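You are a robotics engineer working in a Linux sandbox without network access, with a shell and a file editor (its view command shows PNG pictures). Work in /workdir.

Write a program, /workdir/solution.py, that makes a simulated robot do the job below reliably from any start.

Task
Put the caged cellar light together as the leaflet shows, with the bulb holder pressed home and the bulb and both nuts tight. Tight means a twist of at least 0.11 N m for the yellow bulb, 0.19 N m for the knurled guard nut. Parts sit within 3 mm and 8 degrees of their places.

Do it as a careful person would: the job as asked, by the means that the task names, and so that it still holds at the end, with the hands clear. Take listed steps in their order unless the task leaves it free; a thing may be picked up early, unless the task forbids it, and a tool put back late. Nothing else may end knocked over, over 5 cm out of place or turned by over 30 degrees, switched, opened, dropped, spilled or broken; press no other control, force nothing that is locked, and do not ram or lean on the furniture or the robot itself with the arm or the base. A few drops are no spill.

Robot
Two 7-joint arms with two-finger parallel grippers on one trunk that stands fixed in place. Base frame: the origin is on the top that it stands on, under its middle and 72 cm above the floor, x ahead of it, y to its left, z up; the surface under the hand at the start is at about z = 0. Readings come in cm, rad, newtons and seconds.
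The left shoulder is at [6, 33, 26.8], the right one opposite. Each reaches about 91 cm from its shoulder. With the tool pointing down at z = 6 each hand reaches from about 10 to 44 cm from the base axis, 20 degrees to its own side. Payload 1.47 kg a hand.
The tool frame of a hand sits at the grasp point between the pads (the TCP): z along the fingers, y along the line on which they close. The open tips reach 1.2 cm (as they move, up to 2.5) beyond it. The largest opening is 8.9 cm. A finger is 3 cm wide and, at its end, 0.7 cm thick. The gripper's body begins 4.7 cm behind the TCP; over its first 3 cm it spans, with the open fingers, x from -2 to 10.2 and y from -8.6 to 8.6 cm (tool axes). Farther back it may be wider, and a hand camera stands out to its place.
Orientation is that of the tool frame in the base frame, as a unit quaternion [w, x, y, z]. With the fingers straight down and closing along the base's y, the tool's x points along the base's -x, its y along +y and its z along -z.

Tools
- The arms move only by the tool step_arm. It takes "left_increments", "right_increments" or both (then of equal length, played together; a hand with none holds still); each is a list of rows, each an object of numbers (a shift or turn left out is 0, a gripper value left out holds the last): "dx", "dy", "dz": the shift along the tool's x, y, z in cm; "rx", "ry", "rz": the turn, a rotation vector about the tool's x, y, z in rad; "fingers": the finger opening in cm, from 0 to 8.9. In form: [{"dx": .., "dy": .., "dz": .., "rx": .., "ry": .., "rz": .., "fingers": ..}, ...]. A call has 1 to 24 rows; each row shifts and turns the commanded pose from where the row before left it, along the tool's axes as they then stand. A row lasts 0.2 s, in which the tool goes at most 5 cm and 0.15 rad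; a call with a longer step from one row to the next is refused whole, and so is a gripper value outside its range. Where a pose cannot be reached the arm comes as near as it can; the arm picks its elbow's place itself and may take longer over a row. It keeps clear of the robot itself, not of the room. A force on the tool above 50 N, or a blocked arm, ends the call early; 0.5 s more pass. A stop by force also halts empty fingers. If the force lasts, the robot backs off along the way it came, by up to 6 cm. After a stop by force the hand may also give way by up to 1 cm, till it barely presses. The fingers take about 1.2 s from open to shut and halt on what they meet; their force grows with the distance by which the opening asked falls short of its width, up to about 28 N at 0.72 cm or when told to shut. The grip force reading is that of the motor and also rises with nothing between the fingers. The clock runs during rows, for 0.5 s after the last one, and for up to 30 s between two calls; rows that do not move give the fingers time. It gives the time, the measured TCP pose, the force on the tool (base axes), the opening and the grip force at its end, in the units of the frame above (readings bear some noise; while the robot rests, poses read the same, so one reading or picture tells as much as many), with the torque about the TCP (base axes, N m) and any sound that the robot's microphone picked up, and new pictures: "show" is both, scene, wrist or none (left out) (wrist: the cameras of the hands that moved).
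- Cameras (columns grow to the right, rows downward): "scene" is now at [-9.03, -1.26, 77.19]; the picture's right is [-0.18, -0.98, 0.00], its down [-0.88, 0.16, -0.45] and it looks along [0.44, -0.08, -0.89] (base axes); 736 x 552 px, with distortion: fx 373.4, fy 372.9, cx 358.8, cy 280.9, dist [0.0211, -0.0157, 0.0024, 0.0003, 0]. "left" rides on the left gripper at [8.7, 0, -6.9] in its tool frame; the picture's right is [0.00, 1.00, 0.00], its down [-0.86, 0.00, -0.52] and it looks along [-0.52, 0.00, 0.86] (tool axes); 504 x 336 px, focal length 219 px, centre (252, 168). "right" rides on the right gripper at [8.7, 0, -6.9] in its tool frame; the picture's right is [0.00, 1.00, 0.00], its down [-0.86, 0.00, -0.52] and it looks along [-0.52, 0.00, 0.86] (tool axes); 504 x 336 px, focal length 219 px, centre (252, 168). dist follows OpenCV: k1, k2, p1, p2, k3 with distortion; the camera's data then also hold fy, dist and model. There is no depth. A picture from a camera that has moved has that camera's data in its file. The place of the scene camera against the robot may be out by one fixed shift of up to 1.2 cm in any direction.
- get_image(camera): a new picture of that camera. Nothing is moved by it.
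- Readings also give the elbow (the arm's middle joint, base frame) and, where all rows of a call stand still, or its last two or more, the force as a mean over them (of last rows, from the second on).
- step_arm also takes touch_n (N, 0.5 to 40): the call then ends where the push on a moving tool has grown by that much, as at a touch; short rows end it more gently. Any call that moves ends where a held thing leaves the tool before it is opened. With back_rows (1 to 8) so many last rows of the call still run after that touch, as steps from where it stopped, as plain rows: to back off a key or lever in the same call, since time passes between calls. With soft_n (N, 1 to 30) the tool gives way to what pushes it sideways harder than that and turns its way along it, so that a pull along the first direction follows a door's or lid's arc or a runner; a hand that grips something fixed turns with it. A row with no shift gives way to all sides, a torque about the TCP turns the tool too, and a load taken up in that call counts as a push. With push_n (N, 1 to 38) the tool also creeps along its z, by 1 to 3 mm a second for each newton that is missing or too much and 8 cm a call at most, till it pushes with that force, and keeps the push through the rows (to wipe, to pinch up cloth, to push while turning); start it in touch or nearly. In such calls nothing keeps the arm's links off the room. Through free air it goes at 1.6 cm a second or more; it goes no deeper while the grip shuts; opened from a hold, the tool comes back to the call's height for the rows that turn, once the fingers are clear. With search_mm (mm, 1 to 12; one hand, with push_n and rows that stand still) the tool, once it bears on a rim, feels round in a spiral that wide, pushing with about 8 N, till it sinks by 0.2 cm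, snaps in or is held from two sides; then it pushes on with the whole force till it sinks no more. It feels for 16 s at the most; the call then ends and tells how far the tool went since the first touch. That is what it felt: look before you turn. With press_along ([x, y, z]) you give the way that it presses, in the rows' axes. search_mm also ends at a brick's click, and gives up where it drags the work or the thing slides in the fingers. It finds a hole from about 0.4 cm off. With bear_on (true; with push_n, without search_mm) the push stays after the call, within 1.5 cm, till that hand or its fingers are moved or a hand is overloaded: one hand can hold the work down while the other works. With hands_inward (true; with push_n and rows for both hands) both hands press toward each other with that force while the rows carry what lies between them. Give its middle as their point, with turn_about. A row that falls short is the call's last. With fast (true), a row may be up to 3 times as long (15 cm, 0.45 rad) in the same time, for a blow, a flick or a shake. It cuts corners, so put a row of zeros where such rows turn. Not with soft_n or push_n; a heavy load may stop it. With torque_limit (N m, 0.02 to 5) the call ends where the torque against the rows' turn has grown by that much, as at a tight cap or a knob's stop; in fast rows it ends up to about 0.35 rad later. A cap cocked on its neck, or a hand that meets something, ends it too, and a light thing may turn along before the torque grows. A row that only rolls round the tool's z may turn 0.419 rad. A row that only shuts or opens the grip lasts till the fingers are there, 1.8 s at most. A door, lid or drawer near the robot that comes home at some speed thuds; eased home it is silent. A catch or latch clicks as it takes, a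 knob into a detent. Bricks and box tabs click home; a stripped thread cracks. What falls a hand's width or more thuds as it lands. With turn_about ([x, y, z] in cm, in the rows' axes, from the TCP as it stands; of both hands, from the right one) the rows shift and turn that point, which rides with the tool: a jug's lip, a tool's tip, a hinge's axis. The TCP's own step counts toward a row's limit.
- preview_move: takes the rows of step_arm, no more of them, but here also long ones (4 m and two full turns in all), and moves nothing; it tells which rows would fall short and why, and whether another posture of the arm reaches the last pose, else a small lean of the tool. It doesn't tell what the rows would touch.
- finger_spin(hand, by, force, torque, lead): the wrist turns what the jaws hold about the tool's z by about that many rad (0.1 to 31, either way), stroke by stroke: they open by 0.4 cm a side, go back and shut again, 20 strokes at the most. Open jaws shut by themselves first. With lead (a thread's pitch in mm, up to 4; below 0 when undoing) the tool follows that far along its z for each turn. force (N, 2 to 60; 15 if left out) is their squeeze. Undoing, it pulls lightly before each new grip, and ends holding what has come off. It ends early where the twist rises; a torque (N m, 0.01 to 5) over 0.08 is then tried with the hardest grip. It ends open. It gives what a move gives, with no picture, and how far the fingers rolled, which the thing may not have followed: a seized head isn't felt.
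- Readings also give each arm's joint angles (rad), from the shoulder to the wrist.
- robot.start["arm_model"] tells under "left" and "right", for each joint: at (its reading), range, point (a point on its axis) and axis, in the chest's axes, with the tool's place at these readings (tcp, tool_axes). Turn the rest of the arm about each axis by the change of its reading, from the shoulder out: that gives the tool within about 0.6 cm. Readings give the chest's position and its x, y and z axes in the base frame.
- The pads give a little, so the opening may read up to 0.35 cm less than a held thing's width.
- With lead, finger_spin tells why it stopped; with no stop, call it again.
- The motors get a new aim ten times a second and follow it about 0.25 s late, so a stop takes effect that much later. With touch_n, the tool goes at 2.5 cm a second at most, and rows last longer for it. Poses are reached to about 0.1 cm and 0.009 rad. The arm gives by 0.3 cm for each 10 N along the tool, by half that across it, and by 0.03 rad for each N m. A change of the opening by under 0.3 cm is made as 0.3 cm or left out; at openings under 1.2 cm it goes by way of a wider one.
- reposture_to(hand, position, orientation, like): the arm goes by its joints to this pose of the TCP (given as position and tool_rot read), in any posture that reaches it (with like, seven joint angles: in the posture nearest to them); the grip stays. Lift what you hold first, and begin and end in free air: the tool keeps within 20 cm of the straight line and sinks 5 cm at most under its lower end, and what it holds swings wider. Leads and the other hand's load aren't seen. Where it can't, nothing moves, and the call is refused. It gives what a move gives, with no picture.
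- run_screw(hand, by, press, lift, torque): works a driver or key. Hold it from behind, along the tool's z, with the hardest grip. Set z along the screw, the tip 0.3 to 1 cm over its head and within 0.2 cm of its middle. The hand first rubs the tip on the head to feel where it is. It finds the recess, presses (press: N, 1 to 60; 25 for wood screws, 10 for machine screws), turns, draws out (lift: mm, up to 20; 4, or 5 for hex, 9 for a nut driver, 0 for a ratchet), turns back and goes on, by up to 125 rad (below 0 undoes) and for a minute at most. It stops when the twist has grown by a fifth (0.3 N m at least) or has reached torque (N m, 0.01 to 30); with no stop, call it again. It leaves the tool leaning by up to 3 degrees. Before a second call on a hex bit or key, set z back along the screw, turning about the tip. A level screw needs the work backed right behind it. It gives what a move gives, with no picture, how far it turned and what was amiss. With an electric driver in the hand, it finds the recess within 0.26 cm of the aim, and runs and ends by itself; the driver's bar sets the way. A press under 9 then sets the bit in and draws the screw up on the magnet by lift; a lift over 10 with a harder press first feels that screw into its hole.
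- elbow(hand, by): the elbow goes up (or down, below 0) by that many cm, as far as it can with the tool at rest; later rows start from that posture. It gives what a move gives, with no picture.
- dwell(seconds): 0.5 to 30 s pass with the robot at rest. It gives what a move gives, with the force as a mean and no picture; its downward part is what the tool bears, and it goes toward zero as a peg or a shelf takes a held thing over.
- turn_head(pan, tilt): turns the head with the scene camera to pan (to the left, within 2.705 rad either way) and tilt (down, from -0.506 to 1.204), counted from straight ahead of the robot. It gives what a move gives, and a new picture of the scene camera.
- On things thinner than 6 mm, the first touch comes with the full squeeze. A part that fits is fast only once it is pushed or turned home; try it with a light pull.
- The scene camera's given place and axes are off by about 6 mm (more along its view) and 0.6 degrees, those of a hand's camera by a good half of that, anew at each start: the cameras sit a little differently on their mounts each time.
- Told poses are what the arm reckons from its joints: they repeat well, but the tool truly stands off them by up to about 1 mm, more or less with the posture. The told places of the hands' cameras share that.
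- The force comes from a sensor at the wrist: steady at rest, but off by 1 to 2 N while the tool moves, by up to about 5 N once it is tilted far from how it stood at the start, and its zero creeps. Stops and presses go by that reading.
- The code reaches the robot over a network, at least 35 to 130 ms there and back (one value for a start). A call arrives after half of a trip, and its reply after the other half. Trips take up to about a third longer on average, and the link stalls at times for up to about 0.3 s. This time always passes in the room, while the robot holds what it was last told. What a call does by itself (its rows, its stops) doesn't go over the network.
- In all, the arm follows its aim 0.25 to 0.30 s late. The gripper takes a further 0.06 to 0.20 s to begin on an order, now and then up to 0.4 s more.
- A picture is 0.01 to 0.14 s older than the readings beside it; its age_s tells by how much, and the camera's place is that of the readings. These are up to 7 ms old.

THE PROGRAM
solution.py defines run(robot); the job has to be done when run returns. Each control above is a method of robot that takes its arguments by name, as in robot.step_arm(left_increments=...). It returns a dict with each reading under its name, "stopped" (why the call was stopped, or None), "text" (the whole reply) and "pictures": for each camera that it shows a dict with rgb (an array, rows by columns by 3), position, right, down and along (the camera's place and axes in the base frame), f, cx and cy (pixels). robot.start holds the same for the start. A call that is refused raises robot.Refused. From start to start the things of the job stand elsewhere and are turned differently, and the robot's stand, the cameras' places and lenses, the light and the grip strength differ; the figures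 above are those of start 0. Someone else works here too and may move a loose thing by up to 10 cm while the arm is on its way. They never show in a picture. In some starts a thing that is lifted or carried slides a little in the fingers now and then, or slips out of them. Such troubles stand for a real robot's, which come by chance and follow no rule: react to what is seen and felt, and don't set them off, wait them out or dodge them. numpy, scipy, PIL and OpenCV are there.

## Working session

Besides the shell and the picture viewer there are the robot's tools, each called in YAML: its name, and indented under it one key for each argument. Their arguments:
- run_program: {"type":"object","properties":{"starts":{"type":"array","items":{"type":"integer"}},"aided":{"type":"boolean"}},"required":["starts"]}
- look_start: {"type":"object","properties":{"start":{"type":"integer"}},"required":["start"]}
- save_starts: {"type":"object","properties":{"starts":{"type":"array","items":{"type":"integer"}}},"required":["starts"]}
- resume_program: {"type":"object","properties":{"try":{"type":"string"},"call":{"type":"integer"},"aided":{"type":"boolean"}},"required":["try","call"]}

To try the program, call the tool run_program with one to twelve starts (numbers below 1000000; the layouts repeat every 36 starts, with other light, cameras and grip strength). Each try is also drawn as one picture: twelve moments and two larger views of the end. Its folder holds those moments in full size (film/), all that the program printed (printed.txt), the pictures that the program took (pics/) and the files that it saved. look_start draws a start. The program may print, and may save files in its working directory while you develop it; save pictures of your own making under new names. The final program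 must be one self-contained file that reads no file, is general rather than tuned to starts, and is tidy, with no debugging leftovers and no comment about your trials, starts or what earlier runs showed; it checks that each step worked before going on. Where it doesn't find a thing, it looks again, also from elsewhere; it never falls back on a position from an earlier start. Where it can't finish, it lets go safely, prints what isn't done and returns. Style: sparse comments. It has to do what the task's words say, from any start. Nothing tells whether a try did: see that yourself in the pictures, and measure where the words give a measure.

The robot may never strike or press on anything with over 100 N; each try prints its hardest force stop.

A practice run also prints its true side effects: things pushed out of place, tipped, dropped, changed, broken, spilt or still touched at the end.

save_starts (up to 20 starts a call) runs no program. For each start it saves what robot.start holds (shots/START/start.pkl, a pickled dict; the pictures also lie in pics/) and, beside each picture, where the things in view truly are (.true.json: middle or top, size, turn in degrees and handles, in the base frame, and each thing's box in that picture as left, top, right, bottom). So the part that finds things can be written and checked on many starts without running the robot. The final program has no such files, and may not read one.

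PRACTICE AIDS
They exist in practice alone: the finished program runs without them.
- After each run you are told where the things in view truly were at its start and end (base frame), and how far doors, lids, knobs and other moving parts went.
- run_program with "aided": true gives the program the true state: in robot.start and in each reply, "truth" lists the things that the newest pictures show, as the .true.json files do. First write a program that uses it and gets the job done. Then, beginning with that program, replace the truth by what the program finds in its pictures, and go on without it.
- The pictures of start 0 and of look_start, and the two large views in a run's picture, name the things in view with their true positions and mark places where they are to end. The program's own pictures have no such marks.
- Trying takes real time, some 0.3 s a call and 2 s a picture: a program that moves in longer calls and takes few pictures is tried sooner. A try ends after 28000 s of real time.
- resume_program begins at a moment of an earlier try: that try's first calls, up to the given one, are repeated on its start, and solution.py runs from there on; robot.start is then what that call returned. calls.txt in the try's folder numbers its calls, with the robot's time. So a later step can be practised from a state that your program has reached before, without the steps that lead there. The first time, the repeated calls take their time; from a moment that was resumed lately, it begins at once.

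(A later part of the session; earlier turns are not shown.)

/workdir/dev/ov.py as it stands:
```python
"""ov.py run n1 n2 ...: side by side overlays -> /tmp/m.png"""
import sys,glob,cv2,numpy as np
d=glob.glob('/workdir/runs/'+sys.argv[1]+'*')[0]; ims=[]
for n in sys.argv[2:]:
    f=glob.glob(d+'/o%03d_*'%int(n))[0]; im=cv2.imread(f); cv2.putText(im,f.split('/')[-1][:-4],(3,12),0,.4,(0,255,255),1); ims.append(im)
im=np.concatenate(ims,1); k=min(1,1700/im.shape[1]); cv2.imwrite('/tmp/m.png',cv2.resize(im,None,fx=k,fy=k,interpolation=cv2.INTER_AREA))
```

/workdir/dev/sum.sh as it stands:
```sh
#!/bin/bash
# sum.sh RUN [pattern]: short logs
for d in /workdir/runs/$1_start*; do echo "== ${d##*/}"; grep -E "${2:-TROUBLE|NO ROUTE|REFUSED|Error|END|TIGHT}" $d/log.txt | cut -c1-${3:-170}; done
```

run_program:
  starts: [48,49,57,65,66,67,68,69,71,64,41,51]

```text
start 48: the program ran to its end; ended at 1532 s after 876 calls; force stops 0; side effects: none; picture: runs/048_start48/film.png
truly, at the start (base frame, cm): copper collar middle [12.3, -23.6, 0.8], turned -171.0 degrees; globe gasket middle [21.2, 18.8, 2.3], turned -90.0 degrees; glass globe middle [12.4, 0.0, 5.6], turned 160.0 degrees; wire guard middle [38.3, 11.6, 7.5], turned 149.0 degrees; porcelain bulb holder middle [31.2, -21.0, 4.2], turned -90.0 degrees; yellow bulb middle [41.0, -31.0, 1.8], turned 6.0 degrees; knurled guard nut middle [39.9, -12.2, 0.8], turned 78.0 degrees; knurled guard nut middle [31.3, -37.2, 1.2], turned 180.0 degrees; cellar light leaflet middle [57.8, -3.1, 13.3], turned -90.0 degrees; light base middle [26.8, -6.0, 3.9], turned -90.0 degrees; light parts board middle [26.2, -6.0, 1.6], turned -90.0 degrees
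truly, at the end (base frame, cm): copper collar middle [26.0, -6.3, 7.1], turned 140.0 degrees; globe gasket middle [25.9, -6.4, 4.4], turned -33.0 degrees; glass globe middle [25.9, -6.3, 10.3], turned 169.0 degrees; wire guard middle [25.9, -6.2, 11.8], turned 86.0 degrees; porcelain bulb holder middle [25.9, -6.3, 6.5], turned -93.0 degrees; yellow bulb middle [25.9, -6.3, 10.5], turned -169.0 degrees; knurled guard nut middle [26.4, 0.9, 6.4], turned 33.0 degrees; knurled guard nut middle [25.5, -13.5, 6.4], turned 107.0 degrees; projector leaflet middle [58.3, 64.0, 13.3], turned -90.0 degrees; projector base middle [24.3, 66.8, 5.9], turned -90.0 degrees; lamp hood middle [37.5, 90.5, 5.0], turned -90.0 degrees; lens barrel middle [39.7, 44.7, 3.6], turned -90.0 degrees; slide carrier middle [32.0, 44.3, 3.3], turned 0.0 degrees; fan wheel middle [26.5, 45.3, 2.2], turned -90.0 degrees
calls 876 cpu 141 troubles 1

start 49: the program ran to its end; ended at 1697 s after 926 calls; force stops 0; side effects: none; picture: runs/048_start49/film.png
truly, at the start (base frame, cm): copper collar middle [17.8, -18.9, 0.8], turned -53.0 degrees; globe gasket middle [26.2, 13.8, 2.3], turned -90.0 degrees; glass globe middle [16.9, 6.5, 5.6], turned 13.0 degrees; wire guard middle [42.6, 16.8, 7.3], turned -56.0 degrees; porcelain bulb holder middle [36.2, -26.0, 4.2], turned -90.0 degrees; yellow bulb middle [19.6, -34.9, 2.3], turned -128.0 degrees; knurled guard nut middle [44.0, -35.5, 0.8], turned 137.0 degrees; knurled guard nut middle [29.8, -40.0, 2.0], turned -36.0 degrees; light base middle [31.8, -11.0, 3.9], turned -90.0 degrees; cellar light leaflet middle [57.0, -17.2, 13.3], turned -90.0 degrees; light parts board middle [31.2, -11.0, 1.6], turned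 -90.0 degrees; projector lamp middle [34.8, 31.3, 4.6], turned -90.0 degrees; barrel holder middle [44.0, 31.3, 4.0], turned -90.0 degrees
truly, at the end (base frame, cm): copper collar middle [31.4, -11.2, 7.1], turned -70.0 degrees; globe gasket middle [31.3, -11.2, 4.4], turned -104.0 degrees; glass globe middle [31.3, -11.2, 10.3], turned -3.0 degrees; wire guard middle [31.3, -11.2, 11.8], turned -93.0 degrees; porcelain bulb holder middle [31.3, -11.2, 6.5], turned -92.0 degrees; yellow bulb middle [31.3, -11.2, 10.5], turned -127.0 degrees; knurled guard nut middle [31.1, -18.4, 6.4], turned -22.0 degrees; knurled guard nut middle [31.6, -4.0, 6.4], turned -179.0 degrees; lamp hood middle [42.5, 85.5, 5.0], turned -90.0 degrees; projector base middle [29.3, 61.8, 5.9], turned -90.0 degrees; steel-framed lens middle [29.5, 85.4, 3.7], turned -90.0 degrees; projector leaflet middle [63.3, 59.0, 13.3], turned -90.0 degrees; colour slide middle [29.5, 88.5, 3.7], turned -90.0 degrees
calls 926 cpu 164 troubles 1

start 57: the program ran to its end; ended at 1522 s after 914 calls; force stops 0; side effects: none; picture: runs/048_start57/film.png
truly, at the start (base frame, cm): copper collar middle [43.6, -23.5, 0.8], turned 114.0 degrees; globe gasket middle [26.2, 13.8, 2.3], turned -90.0 degrees; glass globe middle [16.4, -1.9, 5.6], turned 15.0 degrees; wire guard middle [36.0, 9.0, 7.7], turned -90.0 degrees; porcelain bulb holder middle [36.2, -26.0, 4.2], turned -90.0 degrees; yellow bulb middle [43.1, -37.7, 1.7], turned 40.0 degrees; knurled guard nut middle [37.4, -40.5, 2.0], turned 155.0 degrees; cellar light leaflet middle [59.5, -6.8, 13.3], turned -90.0 degrees; light base middle [31.8, -11.0, 3.9], turned -90.0 degrees; light parts board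 middle [31.2, -11.0, 1.6], turned -90.0 degrees; barrel holder middle [44.0, 31.3, 4.0], turned -90.0 degrees; projector lamp middle [34.8, 31.3, 4.6], turned -90.0 degrees
truly, at the end (base frame, cm): copper collar middle [31.4, -11.3, 7.1], turned 53.0 degrees; globe gasket middle [31.3, -11.4, 4.4], turned 116.0 degrees; glass globe middle [31.2, -11.3, 10.3], turned 16.0 degrees; wire guard middle [31.3, -11.3, 11.8], turned -94.0 degrees; porcelain bulb holder middle [31.3, -11.3, 6.5], turned -93.0 degrees; yellow bulb middle [31.3, -11.3, 10.5], turned -67.0 degrees; knurled guard nut middle [31.7, -4.1, 6.4], turned -52.0 degrees; knurled guard nut middle [31.0, -18.5, 6.4], turned -129.0 degrees; lamp hood middle [42.5, 85.5, 5.0], turned -90.0 degrees; projector base middle [29.3, 61.7, 5.9], turned -90.0 degrees; projector leaflet middle [63.4, 59.0, 13.3], turned -90.0 degrees
calls 914 cpu 163 troubles 3

start 65: the program ran to its end; ended at 1365 s after 816 calls; force stops 0; side effects: none; picture: runs/048_start65/film.png
truly, at the start (base frame, cm): copper collar middle [45.6, -28.9, 0.8], turned 19.0 degrees; globe gasket middle [26.2, 13.8, 2.3], turned -90.0 degrees; glass globe middle [12.2, -11.0, 3.1], turned -80.0 degrees; wire guard middle [37.3, 11.6, 7.7], turned -104.0 degrees; porcelain bulb holder middle [36.2, -26.0, 4.2], turned -90.0 degrees; yellow bulb middle [51.5, -9.2, 1.8], turned 160.0 degrees; knurled guard nut middle [44.7, -21.7, 0.8], turned -98.0 degrees; knurled guard nut middle [29.0, -40.5, 2.0], turned 96.0 degrees; cellar light leaflet middle [63.4, -10.5, 13.3], turned -89.0 degrees; light base middle [31.8, -11.0, 3.9], turned -90.0 degrees; light parts board middle [31.2, -11.0, 1.6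], turned -90.0 degrees; barrel holder middle [44.0, 31.3, 4.0], turned -90.0 degrees; projector lamp middle [34.8, 31.3, 4.6], turned -90.0 degrees
truly, at the end (base frame, cm): copper collar middle [31.8, -11.6, 7.1], turned 75.0 degrees; globe gasket middle [31.7, -11.6, 4.4], turned 5.0 degrees; glass globe middle [31.8, -11.7, 10.3], turned -173.0 degrees; wire guard middle [31.7, -11.6, 11.8], turned -94.0 degrees; porcelain bulb holder middle [31.8, -11.6, 6.5], turned -93.0 degrees; yellow bulb middle [31.8, -11.6, 10.5], turned -3.0 degrees; knurled guard nut middle [31.4, -18.8, 6.4], turned 170.0 degrees; knurled guard nut middle [32.2, -4.4, 6.4], turned 64.0 degrees; projector base middle [29.3, 61.8, 5.9], turned -90.0 degrees; projector leaflet middle [63.3, 59.0, 13.3], turned -90.0 degrees
calls 816 cpu 119 troubles 2

start 66: the program ran to its end; ended at 328 s after 174 calls; force stops 0; side effects: none; picture: runs/048_start66/film.png
truly, at the start (base frame, cm): copper collar middle [46.1, -32.8, 0.8], turned 45.0 degrees; globe gasket middle [26.2, 13.8, 2.3], turned -90.0 degrees; glass globe middle [16.8, -2.2, 5.6], turned -150.0 degrees; wire guard middle [36.0, 9.0, 7.7], turned -90.0 degrees; porcelain bulb holder middle [36.2, -26.0, 4.2], turned -90.0 degrees; yellow bulb middle [19.1, -22.5, 2.3], turned 167.0 degrees; knurled guard nut middle [18.7, -28.3, 0.8], turned 63.0 degrees; knurled guard nut middle [43.4, -19.7, 0.8], turned 89.0 degrees; light base middle [31.8, -11.0, 3.9], turned -90.0 degrees; light parts board middle [31.2, -11.0, 1.6], turned -90.0 degrees; cellar light leaflet middle [63.0, -16.6, 13.3], turned -91.0 degrees
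truly, at the end (base frame, cm): copper collar middle [31.1, -11.2, 7.1], turned 76.0 degrees; globe gasket middle [26.2, 13.8, 2.3], turned -90.0 degrees; glass globe middle [16.8, -2.2, 5.6], turned -150.0 degrees; wire guard middle [36.0, 9.0, 7.7], turned -90.0 degrees; porcelain bulb holder middle [31.1, -11.2, 6.5], turned -89.0 degrees; yellow bulb middle [19.0, -22.8, 2.3], turned -132.0 degrees; knurled guard nut middle [18.7, -28.3, 0.8], turned 63.0 degrees; knurled guard nut middle [43.4, -19.7, 0.8], turned 89.0 degrees; light base middle [31.7, -11.2, 3.9], turned -89.0 degrees; light parts board middle [31.2, -11.0, 1.6], turned -90.0 degrees
EXC ~^^^^^^
  File "solution.py", line 2242, in g
    if s.failures>=LIMIT: raise Abort('too many failures')
                          ^^^^^^^^^^^^^^^^^^^^^^^^^^^^^^^^
<run_path>.Abort: too many failures

calls 174 cpu 64 troubles 5

start 67: the program ran to its end; ended at 1410 s after 866 calls; force stops 0; side effects: none; picture: runs/048_start67/film.png
truly, at the start (base frame, cm): copper collar middle [45.7, -32.9, 0.8], turned 77.0 degrees; globe gasket middle [26.2, 8.8, 2.3], turned -90.0 degrees; glass globe middle [12.6, -13.3, 3.1], turned -83.0 degrees; wire guard middle [43.4, 7.4, 7.3], turned 99.0 degrees; porcelain bulb holder middle [36.2, -31.0, 4.2], turned -90.0 degrees; yellow bulb middle [48.5, -12.2, 1.8], turned 45.0 degrees; knurled guard nut middle [23.0, -32.0, 2.0], turned 87.0 degrees; knurled guard nut middle [27.8, -32.7, 2.0], turned 84.0 degrees; light base middle [31.8, -16.0, 3.9], turned -90.0 degrees; light parts board middle [31.2, -16.0, 1.6], turned -90.0 degrees; cellar light leaflet middle [62.5, -22.3, 13.3], turned -93.0 degrees; projector lamp middle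 [34.8, 26.3, 4.6], turned -90.0 degrees; barrel holder middle [44.0, 26.3, 4.0], turned -90.0 degrees
truly, at the end (base frame, cm): copper collar middle [31.5, -15.7, 7.1], turned 89.0 degrees; globe gasket middle [31.4, -15.7, 4.4], turned -132.0 degrees; glass globe middle [31.4, -15.7, 10.3], turned -68.0 degrees; wire guard middle [31.4, -15.7, 11.8], turned 86.0 degrees; porcelain bulb holder middle [31.4, -15.7, 6.5], turned -93.0 degrees; yellow bulb middle [31.4, -15.7, 10.5], turned 77.0 degrees; knurled guard nut middle [31.8, -8.6, 6.4], turned -19.0 degrees; knurled guard nut middle [31.1, -22.9, 6.4], turned 63.0 degrees; lamp hood middle [42.5, 80.5, 5.0], turned -90.0 degrees; projector base middle [29.3, 56.7, 5.9], turned -90.0 degrees; projector leaflet middle [63.4, 54.0, 13.3], turned -90.0 degrees
calls 866 cpu 156 troubles 2

start 68: the program ran to its end; ended at 1491 s after 872 calls; force stops 0; side effects: none; picture: runs/048_start68/film.png
truly, at the start (base frame, cm): copper collar middle [27.6, 6.2, 2.0], turned -13.0 degrees; globe gasket middle [26.2, 13.8, 2.3], turned -90.0 degrees; glass globe middle [17.3, -7.5, 6.2], turned -108.0 degrees; wire guard middle [43.4, 10.8, 7.3], turned 91.0 degrees; porcelain bulb holder middle [36.2, -26.0, 4.2], turned -90.0 degrees; knurled guard nut middle [43.3, -23.6, 0.8], turned -41.0 degrees; knurled guard nut middle [18.6, -18.4, 0.8], turned 49.0 degrees; cellar light leaflet middle [63.1, -8.0, 13.3], turned -91.0 degrees; light base middle [31.8, -11.0, 3.9], turned -90.0 degrees; light parts board middle [31.2, -11.0, 1.6], turned -90.0 degrees; barrel holder middle [44.0, 31.3, 4.0], turned -90.0 degrees; projector lamp middle [34.8, 31.3, 4.6], turned -90.0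 degrees
truly, at the end (base frame, cm): copper collar middle [30.9, -10.5, 7.1], turned 145.0 degrees; globe gasket middle [30.9, -10.5, 4.4], turned -86.0 degrees; glass globe middle [31.0, -10.6, 10.3], turned -160.0 degrees; wire guard middle [31.0, -10.4, 11.8], turned 86.0 degrees; porcelain bulb holder middle [31.0, -10.5, 6.5], turned -93.0 degrees; yellow bulb middle [31.0, -10.5, 10.5], turned 139.0 degrees; knurled guard nut middle [30.6, -17.7, 6.4], turned 124.0 degrees; knurled guard nut middle [31.3, -3.3, 6.4], turned 123.0 degrees; lamp hood middle [42.5, 85.5, 5.0], turned -90.0 degrees; projector base middle [29.3, 61.7, 5.9], turned -90.0 degrees; projector leaflet middle [63.4, 59.0, 13.3], turned -90.0 degrees
calls 872 cpu 127 troubles 1

start 69: the program ran to its end; ended at 1579 s after 973 calls; force stops 0; side effects: none; picture: runs/048_start69/film.png
truly, at the start (base frame, cm): copper collar middle [22.2, -28.6, 2.0], turned -13.0 degrees; globe gasket middle [26.2, 8.8, 2.3], turned -90.0 degrees; glass globe middle [17.5, -11.0, 6.2], turned 149.0 degrees; wire guard middle [42.8, 10.3, 7.5], turned -152.0 degrees; porcelain bulb holder middle [36.2, -31.0, 4.2], turned -90.0 degrees; yellow bulb middle [27.7, -44.1, 3.0], turned -66.0 degrees; knurled guard nut middle [17.1, -20.8, 0.8], turned -46.0 degrees; knurled guard nut middle [28.8, -47.9, 0.8], turned -87.0 degrees; light base middle [31.8, -16.0, 3.9], turned -90.0 degrees; light parts board middle [31.2, -16.0, 1.6], turned -90.0 degrees; cellar light leaflet middle [63.4, -13.1, 13.3], turned -90.0 degrees; projector lamp middle [34.8, 26.3, 4.6], turned -90.0 degrees; barrel holder middle [44.0, 26.3, 4.0], turned -90.0 degrees
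truly, at the end (base frame, cm): copper collar middle [31.6, -16.3, 7.1], turned -17.0 degrees; globe gasket middle [31.5, -16.3, 4.4], turned -147.0 degrees; glass globe middle [31.5, -16.3, 10.3], turned -143.0 degrees; wire guard middle [31.5, -16.2, 11.8], turned 87.0 degrees; porcelain bulb holder middle [31.6, -16.3, 6.5], turned -93.0 degrees; yellow bulb middle [31.6, -16.3, 10.5], turned -101.0 degrees; knurled guard nut middle [31.2, -23.5, 6.4], turned -154.0 degrees; knurled guard nut middle [32.0, -9.1, 6.4], turned -14.0 degrees; lamp hood middle [42.5, 80.5, 5.0], turned -90.0 degrees; projector base middle [29.3, 56.7, 5.9], turned -90.0 degrees; projector leaflet middle [63.4, 54.0, 13.3], turned -90.0 degrees
calls 973 cpu 157 troubles 4

start 71: the program ran to its end; ended at 637 s after 358 calls; force stops 0; side effects: none; picture: runs/048_start71/film.png
truly, at the start (base frame, cm): copper collar middle [29.6, -29.9, 2.0], turned -113.0 degrees; globe gasket middle [26.2, 18.8, 2.3], turned -90.0 degrees; glass globe middle [18.1, -5.7, 6.2], turned -100.0 degrees; wire guard middle [43.7, 15.4, 7.4], turned 37.0 degrees; porcelain bulb holder middle [36.2, -21.0, 4.2], turned -90.0 degrees; yellow bulb middle [11.2, -9.2, 1.8], turned 110.0 degrees; knurled guard nut middle [19.4, -28.6, 0.8], turned 116.0 degrees; knurled guard nut middle [42.5, -9.5, 1.2], turned 91.0 degrees; cellar light leaflet middle [63.2, -7.0, 13.3], turned -90.0 degrees; light base middle [31.8, -6.0, 3.9], turned -90.0 degrees; light parts board middle [31.2, -6.0, 1.6], turned -90.0 degrees; barrel holder middle [44.0, 36.3, 4.0], turned -90.0 degrees
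truly, at the end (base frame, cm): copper collar middle [31.5, -6.3, 7.1], turned -53.0 degrees; globe gasket middle [31.4, -6.3, 4.5], turned -106.0 degrees; glass globe middle [31.4, -6.3, 10.3], turned -107.0 degrees; wire guard middle [43.8, 15.4, 7.4], turned 38.0 degrees; porcelain bulb holder middle [31.4, -6.4, 6.5], turned -92.0 degrees; yellow bulb middle [31.4, -6.4, 10.5], turned -85.0 degrees; knurled guard nut middle [19.4, -28.6, 0.8], turned 116.0 degrees; knurled guard nut middle [42.5, -9.5, 1.2], turned 91.0 degrees; light base middle [32.0, -6.4, 3.9], turned -92.0 degrees; light parts board middle [31.2, -6.0, 1.6], turned -90.0 degrees; cellar light leaflet middle [63.2, -7.0, 13.3], turned -90.0 degrees; projector base middle [29.3, 66.8, 5.9], turned -90.0 degrees; projector leaflet middle [63.3, 64.0, 13.3], turned -90.0 degrees; lamp hood middle [42.5, 90.5, 5.0], turned -90.0 degrees; lens barrel middle [44.7, 44.7, 3.6], turned -90.0 degrees; slide carrier middle [37.0, 44.3, 3.3], turned 0.0 degrees
EXC ~^^^^^^
  File "solution.py", line 2242, in g
    if s.failures>=LIMIT: raise Abort('too many failures')
                          ^^^^^^^^^^^^^^^^^^^^^^^^^^^^^^^^
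<run_path>.Abort: too many failures

calls 358 cpu 94 troubles 3

start 64: the program ran to its end; ended at 167 s after 81 calls; force stops 0; side effects: none; picture: runs/048_start64/film.png
truly, at the start (base frame, cm): copper collar middle [39.8, -17.9, 0.8], turned -156.0 degrees; globe gasket middle [21.2, 18.8, 2.3], turned -90.0 degrees; glass globe middle [7.7, 7.8, 3.1], turned -88.0 degrees; wire guard middle [38.2, 16.2, 7.4], turned 96.0 degrees; porcelain bulb holder middle [31.2, -21.0, 4.2], turned -90.0 degrees; yellow bulb middle [14.3, -24.6, 2.3], turned -177.0 degrees; knurled guard nut middle [40.6, -24.4, 0.8], turned 7.0 degrees; cellar light leaflet middle [56.7, -7.5, 13.3], turned -86.0 degrees; light base middle [26.8, -6.0, 3.9], turned -90.0 degrees; light parts board middle [26.2, -6.0, 1.6], turned -90.0 degrees; barrel holder middle [39.0, 36.3, 4.0], turned -90.0 degrees; projector lamp middle [29.8, 36.3, 4.6], turned -90.0 degrees
truly, at the end (base frame, cm): copper collar middle [40.0, -17.7, 0.8], turned -157.0 degrees; globe gasket middle [21.2, 18.8, 2.3], turned -90.0 degrees; glass globe middle [7.7, 7.8, 3.1], turned -88.0 degrees; wire guard middle [38.2, 16.2, 7.4], turned 96.0 degrees; porcelain bulb holder middle [38.1, -23.9, 2.2], turned -81.0 degrees; yellow bulb middle [14.2, -24.9, 2.3], turned -124.0 degrees; knurled guard nut middle [41.1, -24.8, 0.8], turned 16.0 degrees; knurled guard nut middle [22.1, -38.3, 0.8], turned 25.0 degrees; light parts board middle [26.2, -6.0, 1.6], turned -90.0 degrees; cellar light leaflet middle [56.7, -7.5, 13.3], turned -86.0 degrees; light base middle [26.8, -6.0, 3.9], turned -90.0 degrees; projector leaflet middle [58.4, 64.0, 13.3], turned -90.0 degrees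; projector base middle [24.3, 66.7, 5.9], turned -90.0 degrees; lamp hood middle [37.5, 90.5, 5.0], turned -90.0 degrees; lens barrel middle [39.7, 44.6, 3.6], turned -90.0 degrees; slide carrier middle [32.0, 44.3, 3.3], turned 0.0 degrees
EXC ~^^^^^^
  File "solution.py", line 2242, in g
    if s.failures>=LIMIT: raise Abort('too many failures')
                          ^^^^^^^^^^^^^^^^^^^^^^^^^^^^^^^^
<run_path>.Abort: too many failures

calls 81 cpu 71 troubles 3

start 41: the program ran to its end; ended at 1512 s after 859 calls; force stops 0; side effects: none; picture: runs/048_start41/film.png
truly, at the start (base frame, cm): copper collar middle [20.3, -37.1, 1.7], turned 114.0 degrees; globe gasket middle [26.2, 13.8, 2.3], turned -90.0 degrees; glass globe middle [22.6, 3.2, 6.8], turned -17.0 degrees; wire guard middle [38.6, 12.2, 7.7], turned 78.0 degrees; porcelain bulb holder middle [36.2, -26.0, 4.2], turned -90.0 degrees; yellow bulb middle [14.6, -2.4, 1.8], turned 63.0 degrees; knurled guard nut middle [42.2, -26.6, 1.1], turned -50.0 degrees; knurled guard nut middle [19.0, -19.5, 0.8], turned -139.0 degrees; light base middle [31.8, -11.0, 3.9], turned -90.0 degrees; cellar light leaflet middle [58.9, -13.4, 13.3], turned -96.0 degrees; light parts board middle [31.2, -11.0, 1.6], turned -90.0 degrees
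truly, at the end (base frame, cm): copper collar middle [30.8, -10.6, 7.1], turned 98.0 degrees; globe gasket middle [30.8, -10.6, 4.4], turned -52.0 degrees; glass globe middle [30.8, -10.6, 10.3], turned -19.0 degrees; wire guard middle [30.7, -10.5, 11.8], turned 88.0 degrees; porcelain bulb holder middle [30.8, -10.5, 6.5], turned -92.0 degrees; yellow bulb middle [30.8, -10.5, 10.5], turned -102.0 degrees; knurled guard nut middle [30.6, -17.8, 6.4], turned 105.0 degrees; knurled guard nut middle [31.0, -3.4, 6.4], turned -83.0 degrees; projector base middle [29.3, 61.8, 5.9], turned -90.0 degrees; projector leaflet middle [63.3, 59.0, 13.3], turned -90.0 degrees
calls 859 cpu 127 troubles 1

start 51: the program ran to its end; ended at 1442 s after 883 calls; force stops 0; side effects: none; picture: runs/048_start51/film.png
truly, at the start (base frame, cm): copper collar middle [26.2, -30.0, 2.0], turned 139.0 degrees; globe gasket middle [26.2, 13.8, 2.3], turned -90.0 degrees; glass globe middle [12.1, -11.7, 3.1], turned -80.0 degrees; wire guard middle [45.4, 2.7, 7.1], turned 94.0 degrees; porcelain bulb holder middle [36.2, -26.0, 4.2], turned -90.0 degrees; yellow bulb middle [42.4, -38.8, 2.5], turned 7.0 degrees; knurled guard nut middle [17.2, -31.7, 0.8], turned -123.0 degrees; knurled guard nut middle [44.1, -13.2, 0.8], turned -32.0 degrees; cellar light leaflet middle [60.9, -15.8, 13.3], turned -91.0 degrees; light base middle [31.8, -11.0, 3.9], turned -90.0 degrees; light parts board middle [31.2, -11.0, 1.6], turned -90.0 degrees; barrel holder middle [44.0, 31.3, 4.0], turned -90.0 degrees; projector lamp middle [34.8, 31.3, 4.6], turned -90.0 degrees; knurled hood nut middle [26.5, 30.0, 1.8], turned -90.0 degrees
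truly, at the end (base frame, cm): copper collar middle [31.5, -11.0, 7.1], turned 150.0 degrees; globe gasket middle [31.5, -10.9, 4.4], turned -76.0 degrees; glass globe middle [31.5, -10.8, 10.3], turned -158.0 degrees; wire guard middle [31.5, -10.9, 11.8], turned 86.0 degrees; porcelain bulb holder middle [31.6, -10.9, 6.5], turned -94.0 degrees; yellow bulb middle [31.6, -10.9, 10.5], turned 17.0 degrees; knurled guard nut middle [32.0, -3.8, 6.4], turned 106.0 degrees; knurled guard nut middle [31.1, -18.1, 6.4], turned -2.0 degrees; lamp hood middle [42.5, 85.5, 5.0], turned -90.0 degrees; projector base middle [29.3, 61.8, 5.9], turned -90.0 degrees; projector leaflet middle [63.3, 59.0, 13.3], turned -90.0 degrees
calls 883 cpu 138 troubles 1
```

```bash
cd /workdir; dev/sum.sh 048 "TROUBLE|HANDOVER|NO ROUTE|REFUSED" 170
```

```text
== 048_start41
HANDOVER taker left cost 3.7 tilt 8 gap 2.04 bearing 48 cpu 71
TROUBLE the gasket has left the hand
HANDOVER taker left cost 3.9 tilt 8 gap 2.04 bearing 48 cpu 75
NO ROUTE right True [-2.19  0.21  1.51  1.58 -0.21  1.54  0.38] [ 1.13 -0.58  0.23  2.61 -0.51  1.21 -1.26]
== 048_start48
  #106 reposture_to REFUSED it found no way there; nothing moved {'hand': 'right', 'position': [9.13, 3.3, 71.55], 'orientation': [0.44, 0.03, 0.57, 0.69], 'like': [0.72,
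TROUBLE reposture_to was refused: it found no way there; nothing moved
HANDOVER taker right cost 3.2 tilt 8 gap 1.64 bearing -168 cpu 77
== 048_start49
HANDOVER taker left cost 3.7 tilt 11 gap 1.90 bearing 104 cpu 79
TROUBLE the left nut has left the hand
== 048_start51
TROUBLE the bulb is no longer where it was
HANDOVER taker left cost 2.2 tilt 8 gap 1.64 bearing 136 cpu 77
NO ROUTE right True [ 0.49 -0.48  0.22  2.55  0.36  1.42  0.55] [ 1.87 -0.44  0.27  3.01 -0.74  1.09  2.51]
== 048_start57
HANDOVER taker right cost 4.4 tilt 8 gap 2.54 bearing -48 cpu 68
TROUBLE the gasket is not on its seat
TROUBLE the right nut has left the hand
TROUBLE the right nut has left the hand
== 048_start64
TROUBLE the bulb holder has left the hand
TROUBLE the bulb holder has left the hand
TROUBLE no hand can take the bulb holder as it lies
== 048_start65
HANDOVER taker left cost 2.3 tilt 8 gap 1.64 bearing 128 cpu 56
NO ROUTE right True [ 0.39 -0.63  0.19  2.66  0.45  1.41  0.74] [ 2.21 -0.57 -0.27  3.02 -0.91  1.14  2.47]
NO ROUTE right True [ 0.39 -0.63  0.19  2.66  0.45  1.41  0.74] [ 1.7  -0.59  0.3   3.06 -0.64  0.94  2.26]
  #276 reposture_to REFUSED it found no way there; nothing moved {'hand': 'right', 'position': [11.81, -14.61, 19.61], 'orientation': [-0.02, 0.94, 0.06, 0.34], 'like': [
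TROUBLE reposture_to was refused: it found no way there; nothing moved
  #279 reposture_to REFUSED it found no way there; nothing moved {'hand': 'right', 'position': [10.47, -11.38, 9.61], 'orientation': [-0.02, 0.94, 0.06, 0.34], 'like': [1
TROUBLE reposture_to was refused: it found no way there; nothing moved
NO ROUTE right True [ 1.92 -0.57  0.04  3.04 -0.77  1.02  2.36] [ 0.67 -0.17 -0.49  2.32  0.69  1.56  0.81]
NO ROUTE right True [ 1.92 -0.57  0.04  3.04 -0.77  1.02  2.36] [-0.77 -0.23  0.86  2.3   0.83  1.73  0.66]
NO ROUTE right True [ 1.92 -0.57  0.04  3.04 -0.77  1.02  2.36] [ 1.76 -1.15 -1.31  2.38 -0.15  1.27  1.63]
== 048_start66
TROUBLE the hand did not come round the bulb
  #131 reposture_to REFUSED it found no way there; nothing moved {'hand': 'left', 'position': [16.87, -21.79, 19.27], 'orientation': [0.07, 0.92, -0.18, 0.35], 'like': [1
TROUBLE reposture_to was refused: it found no way there; nothing moved
  #150 reposture_to REFUSED it found no way there; nothing moved {'hand': 'right', 'position': [16.37, -21.61, 18.92], 'orientation': [0.1, 0.83, -0.16, 0.53], 'like': [1
TROUBLE reposture_to was refused: it found no way there; nothing moved
  #153 reposture_to REFUSED it found no way there; nothing moved {'hand': 'right', 'position': [16.37, -21.61, 8.92], 'orientation': [0.1, 0.83, -0.16, 0.53], 'like': [0.
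TROUBLE reposture_to was refused: it found no way there; nothing moved
TROUBLE the hand did not come round the bulb
== 048_start67
HANDOVER taker left cost 2.1 tilt 8 gap 1.64 bearing 128 cpu 67
TROUBLE the hand did not come round the globe
TROUBLE the hand did not come round the globe
== 048_start68
TROUBLE the collar is no longer where it was
HANDOVER taker left cost 2.4 tilt 8 gap 1.64 bearing 128 cpu 73
== 048_start69
HANDOVER taker left cost 2.6 tilt 8 gap 1.64 bearing 112 cpu 67
TROUBLE the gasket has left the hand
HANDOVER taker left cost 2.6 tilt 8 gap 1.64 bearing 112 cpu 69
TROUBLE the globe is no longer where it was
TROUBLE the left nut has left the hand
TROUBLE the left nut has left the hand
== 048_start71
NO ROUTE right True [ 1.86 -0.62 -0.37  2.57 -0.24  1.25 -0.09] [ 2.64 -0.12 -0.21  2.74 -0.71  1.29 -2.31]
HANDOVER taker left cost 2.3 tilt 8 gap 1.64 bearing 136 cpu 73
TROUBLE the hand did not come round the globe
TROUBLE the hand did not come round the globe
TROUBLE the globe is not on its seat
```

```bash
cd /workdir; awk '/LOCATED bulb \[/{p=1} p' runs/048_start66/log.txt | cut -c1-330 | grep -vE "repost [lr]  " | head -50
```

```text
LOCATED bulb [ 22.96 -24.27   2.52] tilt 95.7 yaw -15.6 like 0.55 o009 cpu 45
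PLAN bulb left cost 5.5 gap 0.0 tilts 42 54 final cpu 49
  #123 t235 step_a l 1  [38.36 68.96 37.55] F [-0.1  0.2  0. ] Tz 0.020 w 5.8 
  #128 t245 step_a l 8 {'touch_n': 6} [ 16.81 -21.82   5.97] F [ 0.1  0.1 -0.1] Tz 0.010 w 5.8  left hand out of reach, approached as far as the arm can: row 6 (row 6: the arm would meet the robot's body; short by 0.4 cm and 0.0 rad)
  #129 t247 step_a l 10 {'touch_n': 5} [ 16.82 -21.79   5.94] F [0.  0.1 0. ] Tz 0.010 w 5.8 
  #130 t249 step_a l 6  [ 16.84 -21.76   9.21] F [ 0.   0.2 -0.1] Tz 0.010 w 5.8 
TROUBLE the hand did not come round the bulb
  #131 reposture_to REFUSED it found no way there; nothing moved {'hand': 'left', 'position': [16.87, -21.79, 19.27], 'orientation': [0.07, 0.92, -0.18, 0.35], 'like': [1.31, 0.21, 0.28, 2.04, -1.02, 0.9, 1.87]} from [1.347, 0.403, 0.232, 2.059, -1.227, 0.808, 2.122]
TROUBLE reposture_to was refused: it found no way there; nothing moved
PREVIEW every row is in reach
  #133 t255 step_a l 12 {'touch_n': 15} [ 16.86 -21.74  19.34] F [ 0.1  0.1 -0.1] Tz 0.000 w 5.8 
search bulb 2 [ 22.96 -24.3    2.48] tilt 95.0 yaw -30.5 0.55
LOCATED bulb [ 22.96 -24.3    2.48] tilt 95.0 yaw -30.9 like 0.55 o010 cpu 53
PLAN bulb right cost 5.4 gap 0.0 tilts 65 30 final cpu 56
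  #148 t283 step_a r 1  [ 24.23 -22.68  19.06] F [-0.5  0.5 -0.7] Tz 0.020 w 5.8 
  #150 reposture_to REFUSED it found no way there; nothing moved {'hand': 'right', 'position': [16.37, -21.61, 18.92], 'orientation': [0.1, 0.83, -0.16, 0.53], 'like': [1.04, -1.3, 1.28, 2.99, 0.1, 1.48, 1.78]} from [0.986, -1.293, 0.883, 2.937, -0.014, 1.353, 1.48]
TROUBLE reposture_to was refused: it found no way there; nothing moved
PREVIEW every row is in reach
  #152 t289 step_a r 12 {'touch_n': 15} [ 16.41 -21.66  18.99] F [1.1 1.2 0.6] Tz -0.220 w 5.8 
  #153 reposture_to REFUSED it found no way there; nothing moved {'hand': 'right', 'position': [16.37, -21.61, 8.92], 'orientation': [0.1, 0.83, -0.16, 0.53], 'like': [0.82, -1.05, 1.75, 3.0, 0.4, 1.19, 2.01]} from [1.574, -0.696, 0.555, 2.969, -0.447, 1.62, 2.429]
TROUBLE reposture_to was refused: it found no way there; nothing moved
PREVIEW right hand would fall short: row 4 (row 4: the arm would meet the robot's body; short by 0.8 cm and 0.0 rad; another posture of the arm reaches the last pose)
search bulb 2 [ 22.91 -24.23   2.62] tilt 95.7 yaw -15.5 0.54
LOCATED bulb [ 22.91 -24.23   2.6 ] tilt 95.4 yaw -15.1 like 0.54 o011 cpu 61
PLAN bulb left cost 5.6 gap 0.0 tilts 34 61 final cpu 64
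  #172 t324 step_a l 8 {'touch_n': 6} [ 16.9  -21.81   5.47] F [-0.1  0.5  0.2] Tz -0.010 w 5.8  left hand out of reach, approached as far as the arm can: row 8 (row 8: the arm would meet the robot's body; short by 0.6 cm and 0.0 rad)
  #173 t326 step_a l 8 {'touch_n': 5} [ 16.9  -21.81   5.48] F [0.  0.4 0.2] Tz 0.000 w 5.8 
  #174 t328 step_a l 7  [ 16.86 -21.79   9.33] F [ 0.1  0.5 -0.1] Tz -0.010 w 5.8 
TROUBLE the hand did not come round the bulb
Traceback (most recent call last):
  File "solution.py", line 2234, in run
    try: _run(p)
         ~~~~^^^
  File "solution.py", line 2097, in run
    job.complete(part)
    ~~~~~~~~~~~~^^^^^^
  File "solution.py", line 2225, in _cp
    _complete(s,part); snapshot(s,part.name)
    ~~~~~~~~~^^^^^^^^
  File "solution.py", line 2077, in complete
    if not (part.seated or self.found_seated(part)):
                           ~~~~~~~~~~~~~~~~~^^^^^^
  File "solution.py", line 2242, in g
    if s.failures>=LIMIT: raise Abort('too many failures')
                          ^^^^^^^^^^^^^^^^^^^^^^^^^^^^^^^^
<run_path>.Abort: too many failures

END cpu 64
```

```bash
cd /workdir; awk '/LOCATED globe/{p=1} p' runs/048_start71/log.txt | cut -c1-230 | grep -vE "repost [lr]  " | head -70; echo; awk '/LOCATED bulb holder/{p=1} p' runs/048_start64/log.txt | cut -c1-200 | grep -vE "repost [lr]  " | head -40
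```

```text
LOCATED globe [19.45 -5.79  0.79] tilt 12.6 yaw 180.0 like 0.37 o022 cpu 82
PLAN globe right cost 0.7 gap 0.0 tilts 13 0 final cpu 82
  #294 t533 step_a r 1  [16.66  1.85 20.59] F [ 1.4 -0.1  0.1] Tz -0.090 w 7.6 
  #298 t538 step_a r 9 {'touch_n': 6} [17.78 -5.76 11.9 ] F [-0.6  1.1  0.4] Tz -0.050 w 7.6 STOP stopped in row 6 (right hand): touch
  #299 t539 step_a r 4  [17.86 -5.81 14.17] F [0.4 0.8 0. ] Tz -0.030 w 7.6 
TROUBLE the hand did not come round the globe
search globe 2 [19.41 -5.77  0.75] tilt 12.3 yaw 179.9 0.38
LOCATED globe [19.41 -5.77  0.76] tilt 12.4 yaw 179.9 like 0.38 o023 cpu 86
PLAN globe right cost 0.7 gap 0.0 tilts 12 0 final cpu 86
  #313 t565 step_a r 8 {'touch_n': 6} [17.75 -5.78 11.99] F [-0.3  0.9  0.3] Tz -0.040 w 7.6 STOP stopped in row 5 (right hand): touch
  #314 t566 step_a r 4  [17.78 -5.82 14.19] F [0.3 0.9 0.1] Tz -0.040 w 7.6 
TROUBLE the hand did not come round the globe
search globe 2 [19.32 -5.69  0.79] tilt 12.2 yaw 179.9 0.39
LOCATED globe [19.32 -5.69  0.79] tilt 12.3 yaw 180.0 like 0.39 o024 cpu 89
PLAN globe right cost 0.9 gap 0.0 tilts 12 0 final cpu 90
  #328 t592 step_a r 8 {'touch_n': 6} [17.68 -5.72  9.44] F [0.3 0.9 0.2] Tz -0.040 w 7.6 
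  #329 t593 step_a r 4 {'touch_n': 5} [17.71 -5.75  8.31] F [0.2 0.7 0.3] Tz -0.030 w 7.6 
  #330 t595 step_a r 1  [17.7  -5.68  8.32] F [-0.1 -0.1  3.4] Tz -0.030 w 6.0 
  #331 t597 step_a r 5 {'touch_n': 12} [17.7  -5.74 10.28] F [ 0.3  0.8 -1.7] Tz -0.030 w 6.0 
  #332 t598 step_a r 5  [17.68 -5.78 14.24] F [ 0.2  0.9 -1.7] Tz -0.030 w 6.0 
SIGHT globe rel [-0.04 -0.2  12.63] tilt 0.5 yaw -179.8 grip [-0.07  0.08  7.66] 0.3 like [0.34 0.4 ] base [31.61 -6.34  0.01] -1.6 [0.28 0.32] o025
  #339 t610 step_a r 4 {'touch_n': 6} [31.67 -6.29 23.  ] F [ 0.3  0.  -1.6] Tz 0.000 w 6.0 
SIGHT globe rel [-0.03 -0.09 10.62] tilt 0.3 yaw -179.8 grip [-0.15  0.1   7.67] 0.5 like [0.36 0.38] base [31.58 -6.35  0.  ] -1.6 [0.29 0.33] o026
  #342 t611 step_a r 1 {'touch_n': 6} [31.67 -6.27 23.03] F [ 0.3  0.1 -1.6] Tz 0.000 w 6.0 
  #343 t614 step_a r 11 {'touch_n': 6} [31.69 -6.23 16.72] F [ 0.1  0.1 -1.5] Tz 0.000 w 6.0 
SIGHT globe rel [0.01 0.05 4.26] tilt 0.2 yaw -179.9 grip [-0.16  0.1   7.76] 0.6 like [0.34 0.33] base [31.57 -6.36  0.  ] -1.5 [0.31 0.31] o027
  #346 t616 step_a r 1 {'touch_n': 6} [31.69 -6.21 16.76] F [ 0.2  0.1 -1.4] Tz 0.000 w 6.0 
  #347 t619 step_a r 13 {'touch_n': 6} [31.76 -6.13 13.23] F [ 0.   0.1 -1.8] Tz 0.000 w 6.0 STOP stopped in row 13 (right hand): touch
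  #348 t624 step_a r 6 {'push_n': 7, 'press_along': [-0.0, 0.01, 1.0], 'search_mm': 3} [31.57 -6.32 12.41] F [ 0.   0.  -1.6] Tz 0.000 w 6.0 STOP stopped in row 6 (right hand): it sank and bears again, or is held from two sides st
  #349 t624 step_a r 1 {'touch_n': 6} [31.62 -6.27 12.4 ] F [-0.7 -1.2  2.4] Tz 0.020 w 6.0 
  #350 t625 step_a r 1  [31.62 -6.27 12.4 ] F [ 0.1 -0.1  0.3] Tz 0.010 w 6.0 
  #351 t626 step_a r 1  [31.63 -6.15 12.39] F [0.3 0.  0. ] Tz 0.000 w 6.77 
  #352 t628 step_a r 1  [31.63 -6.15 12.38] F [0.2 0.1 0.2] Tz 0.000 w 7.57 
  #353 t629 step_a r 4 {'touch_n': 8} [31.64 -6.24 13.84] F [0.1 0.2 0. ] Tz -0.010 w 7.57 
  #354 t632 step_a r 12  [31.61 -6.22 25.05] F [ 0.1  0.2 -0.2] Tz 0.000 w 7.57 
SEAT globe [-0.33 -0.05 -0.31] tilt 2.0 yaw -1.5 like 0.31 2 base [31.54 -6.4   0.  ] -1.5 o028
TROUBLE the globe is not on its seat
Traceback (most recent call last):
  File "solution.py", line 2234, in run
    try: _run(p)
         ~~~~^^^
  File "solution.py", line 2097, in run
    job.complete(part)
    ~~~~~~~~~~~~^^^^^^
  File "solution.py", line 2225, in _cp
    _complete(s,part); snapshot(s,part.name)
    ~~~~~~~~~^^^^^^^^
  File "solution.py", line 2077, in complete
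    if not (part.seated or self.found_seated(part)):
                           ~~~~~~~~~~~~~~~~~^^^^^^
  File "solution.py", line 2242, in g
    if s.failures>=LIMIT: raise Abort('too many failures')
                          ^^^^^^^^^^^^^^^^^^^^^^^^^^^^^^^^
<run_path>.Abort: too many failures

END cpu 94

LOCATED bulb holder [ 31.15 -21.15   3.2 ] tilt 0.0 yaw -0.0 like 0.48 o001 cpu 43
PLAN bulb holder right cost 1.0 gap 0.0 tilts 0 0 final cpu 44
  #31 t88 step_a r 1  [ 35.45 -27.42  21.92] F [ 0.   0.1 -0.2] Tz 0.000 w 5.19 
  #35 t94 step_a r 8 {'touch_n': 6} [ 31.12 -21.17   7.88] F [-0.2 -0.3 -0.1] Tz 0.000 w 5.19 
  #36 t95 step_a r 5 {'touch_n': 5} [ 31.12 -21.17   6.78] F [ 0.  -0.1  0.4] Tz 0.000 w 5.19 
STAYS bulb holder 0.5 True 0.32 
  #38 t97 step_a r 1  [ 31.12 -21.17   6.78] F [-0.1 -0.3  0.8] Tz 0.000 w 3.55 
  #39 t99 step_a r 5 {'touch_n': 12} [ 31.16 -21.19   8.7 ] F [ 0.  -0.2 -0.2] Tz 0.000 w 0.31 STOP stopped in row 5 (right hand): the held thing left the tool
TROUBLE the bulb holder has left the hand
search bulb holder 13 [ 31.12 -21.11   3.33] tilt 1.2 yaw -0.0 0.65
search bulb holder 2 [ 31.19 -21.12   3.33] tilt 0.9 yaw -0.0 0.56
LOCATED bulb holder [ 31.17 -21.13   3.2 ] tilt 0.0 yaw -0.0 like 0.46 o002 cpu 54
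PLAN bulb holder right cost 1.0 gap 0.0 tilts 0 0 final cpu 55
  #56 t128 step_a r 1  [ 35.36 -27.37  19.46] F [0.1 0.  0.3] Tz 0.010 w 5.19 
  #61 t135 step_a r 8 {'touch_n': 6} [ 31.15 -21.12   7.9 ] F [ 0.3 -0.2  0.1] Tz 0.010 w 5.19 
  #62 t136 step_a r 5 {'touch_n': 5} [ 31.15 -21.13   6.75] F [-0.2 -0.1 -0.2] Tz 0.010 w 5.19 
STAYS bulb holder 0.5 True 0.28 
  #64 t138 step_a r 1  [ 31.16 -21.13   6.76] F [-0.2 -0.1  0.4] Tz 0.000 w 3.55 
  #65 t140 step_a r 5 {'touch_n': 12} [ 31.18 -21.14   8.7 ] F [-0.3 -0.4 -0.8] Tz 0.000 w 3.55 
  #66 t141 step_a r 5  [ 31.12 -21.15  12.69] F [-0.1 -0.1 -0.8] Tz 0.000 w 3.55 
TROUBLE the bulb holder has left the hand
search bulb holder 13 [ 37.82 -24.98   2.59] tilt 104.0 yaw -17.5 0.66
search bulb holder 2 [ 37.85 -24.96   2.58] tilt 103.4 yaw -12.4 0.65
LOCATED bulb holder [ 37.84 -24.97   2.57] tilt 103.3 yaw -12.7 like 0.56 o003 cpu 65
TROUBLE no hand can take the bulb holder as it lies
Traceback (most recent call last):
  File "solution.py", line 2234, in run
    try: _run(p)
         ~~~~^^^
  File "solution.py", line 2097, in run
    job.complete(part)
    ~~~~~~~~~~~~^^^^^^
  File "solution.py", line 2225, in _cp
    _complete(s,part); snapshot(s,part.name)
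    ~~~~~~~~~^^^^^^^^
  File "solution.py", line 2077, in complete
    if not (part.seated or self.found_seated(part)):
                           ~~~~~~~~~~~~~~~~~^^^^^^
  File "solution.py", line 2242, in g
    if s.failures>=LIMIT: raise Abort('too many failures')
```

```bash
cd /workdir; python dev/ov.py 048_start71 22 28; cp /tmp/m.png /tmp/m1.png; python dev/ov.py 048_start64 3; sed -n '/^  #65 t140/,/^LOCATED/p' runs/048_start64/log.txt | cut -c1-160; sed -n '/^PLAN globe/,/^SIGHT/p' runs/048_start67/log.txt | cut -c1-200 | grep -v "repost" | head -40
```

```text
  #65 t140 step_a r 5 {'touch_n': 12} [ 31.18 -21.14   8.7 ] F [-0.3 -0.4 -0.8] Tz 0.000 w 3.55 
  #66 t141 step_a r 5  [ 31.12 -21.15  12.69] F [-0.1 -0.1 -0.8] Tz 0.000 w 3.55 
  #67 t143 repost r   [ 31.14 -21.16  22.65] F [ 0.2 -0.1 -0.1] Tz 0.000 w 0.0 STOP stopped (right hand): the held thing left the tool heard: thud
TROUBLE the bulb holder has left the hand
  #68 t146 repost r   [ 33.1  -24.54  20.55] F [-0.3  0.1 -0.1] Tz 0.000 w 0.0 
  #70 t149 repost r   [ 34.8  -19.76  20.59] F [0.1 0.  0.3] Tz 0.010 w 0.0 
search bulb holder 13 [ 37.82 -24.98   2.59] tilt 104.0 yaw -17.5 0.66
  #72 t154 repost r   [ 41.43 -26.9   22.14] F [ 0.3 -0.2  0.3] Tz 0.010 w 0.0 
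  #74 t158 repost r   [ 39.1  -23.69  20.73] F [ 0.2 -0.2  0.4] Tz -0.010 w 0.0 
  #75 t159 repost r   [ 39.1  -23.73  13.19] F [ 0.1  0.2 -0.2] Tz 0.010 w 0.0 
  #77 t162 repost r   [ 39.08 -23.74  20.74] F [-0.2  0.1  0. ] Tz 0.010 w 0.0 
  #78 t164 repost r   [ 37.6  -28.07  24.32] F [0.4 0.5 0.2] Tz 0.050 w 0.0 
  #79 t166 repost r   [ 39.15 -32.69  18.8 ] F [0.  0.1 0.1] Tz 0.010 w 0.0 
  #80 t167 repost r   [ 39.16 -32.62   8.79] F [ 0.3 -0.2 -0.7] Tz 0.050 w 0.0 
search bulb holder 2 [ 37.85 -24.96   2.58] tilt 103.4 yaw -12.4 0.65
LOCATED bulb holder [ 37.84 -24.97   2.57] tilt 103.3 yaw -12.7 like 0.56 o003 cpu 65
PLAN globe right cost 3.8 gap 0.0 tilts 39 54 final cpu 84
  #284 t465 step_a r 1  [ 19.83 -10.46  19.95] F [-0.2  0.  -0.2] Tz 0.000 w 7.6 
  #290 t474 step_a r 8 {'touch_n': 6} [ 10.95 -12.92   4.62] F [-0.3 -0.1 -0.3] Tz -0.030 w 7.6 
  #291 t475 step_a r 4 {'touch_n': 5} [ 10.92 -12.89   3.45] F [-0.2  0.   0. ] Tz -0.030 w 7.6 
STAYS globe 0.5 False 0.06 o023
  #293 t478 step_a r 10  [ 10.97 -12.96   9.38] F [-0.2  0.2 -0.4] Tz -0.060 w 7.6 
TROUBLE the hand did not come round the globe
search globe 2 [ 18.23 -14.01   3.44] tilt 93.5 yaw -12.7 0.45
LOCATED globe [ 18.23 -14.01   3.45] tilt 93.4 yaw -13.0 like 0.45 o024 cpu 89
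PLAN globe right cost 3.8 gap 0.0 tilts 39 54 final cpu 95
  #317 t516 step_a r 9 {'touch_n': 6} [ 10.94 -12.93   4.61] F [-0.3  0.  -0.2] Tz -0.040 w 7.6 
  #318 t518 step_a r 4 {'touch_n': 5} [ 10.94 -12.88   3.49] F [-0.4  0.  -0.1] Tz -0.040 w 7.6 
STAYS globe 0.5 False 0.05 o025
  #320 t521 step_a r 11  [ 10.95 -12.85   9.45] F [-0.3  0.  -0.4] Tz -0.040 w 7.6 
TROUBLE the hand did not come round the globe
search globe 2 [ 18.25 -14.01   3.43] tilt 93.5 yaw -13.0 0.47
LOCATED globe [ 18.25 -14.01   3.43] tilt 93.5 yaw -13.0 like 0.47 o026 cpu 101
PLAN globe right cost 4.4 gap 0.0 tilts 39 54 final cpu 106
  #339 t554 step_a r 8 {'touch_n': 6} [ 10.97 -12.87   4.61] F [-0.2  0.  -0.3] Tz -0.040 w 7.6 
  #340 t555 step_a r 4 {'touch_n': 5} [ 10.95 -12.87   3.42] F [-0.2  0.  -0.2] Tz -0.040 w 7.6 
  #341 t557 step_a r 1  [ 10.95 -12.88   3.43] F [ 0.   0.2 -0.3] Tz 0.000 w 5.89 
  #342 t558 step_a r 4 {'touch_n': 12} [ 10.96 -12.88   5.47] F [-0.3  0.1 -2.5] Tz -0.050 w 5.89 
  #343 t560 step_a r 5  [ 10.95 -12.93   9.52] F [-0.2 -0.7 -2.5] Tz 0.000 w 5.89 
SIGHT globe rel [ 0.    0.16 12.76] tilt 0.1 yaw -75.7 grip [5.71 0.04 4.53] 53.8 like [0.39 0.17] base [ 31.22 -15.88   0.  ] -2.3 [0.   0.43] o027
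```

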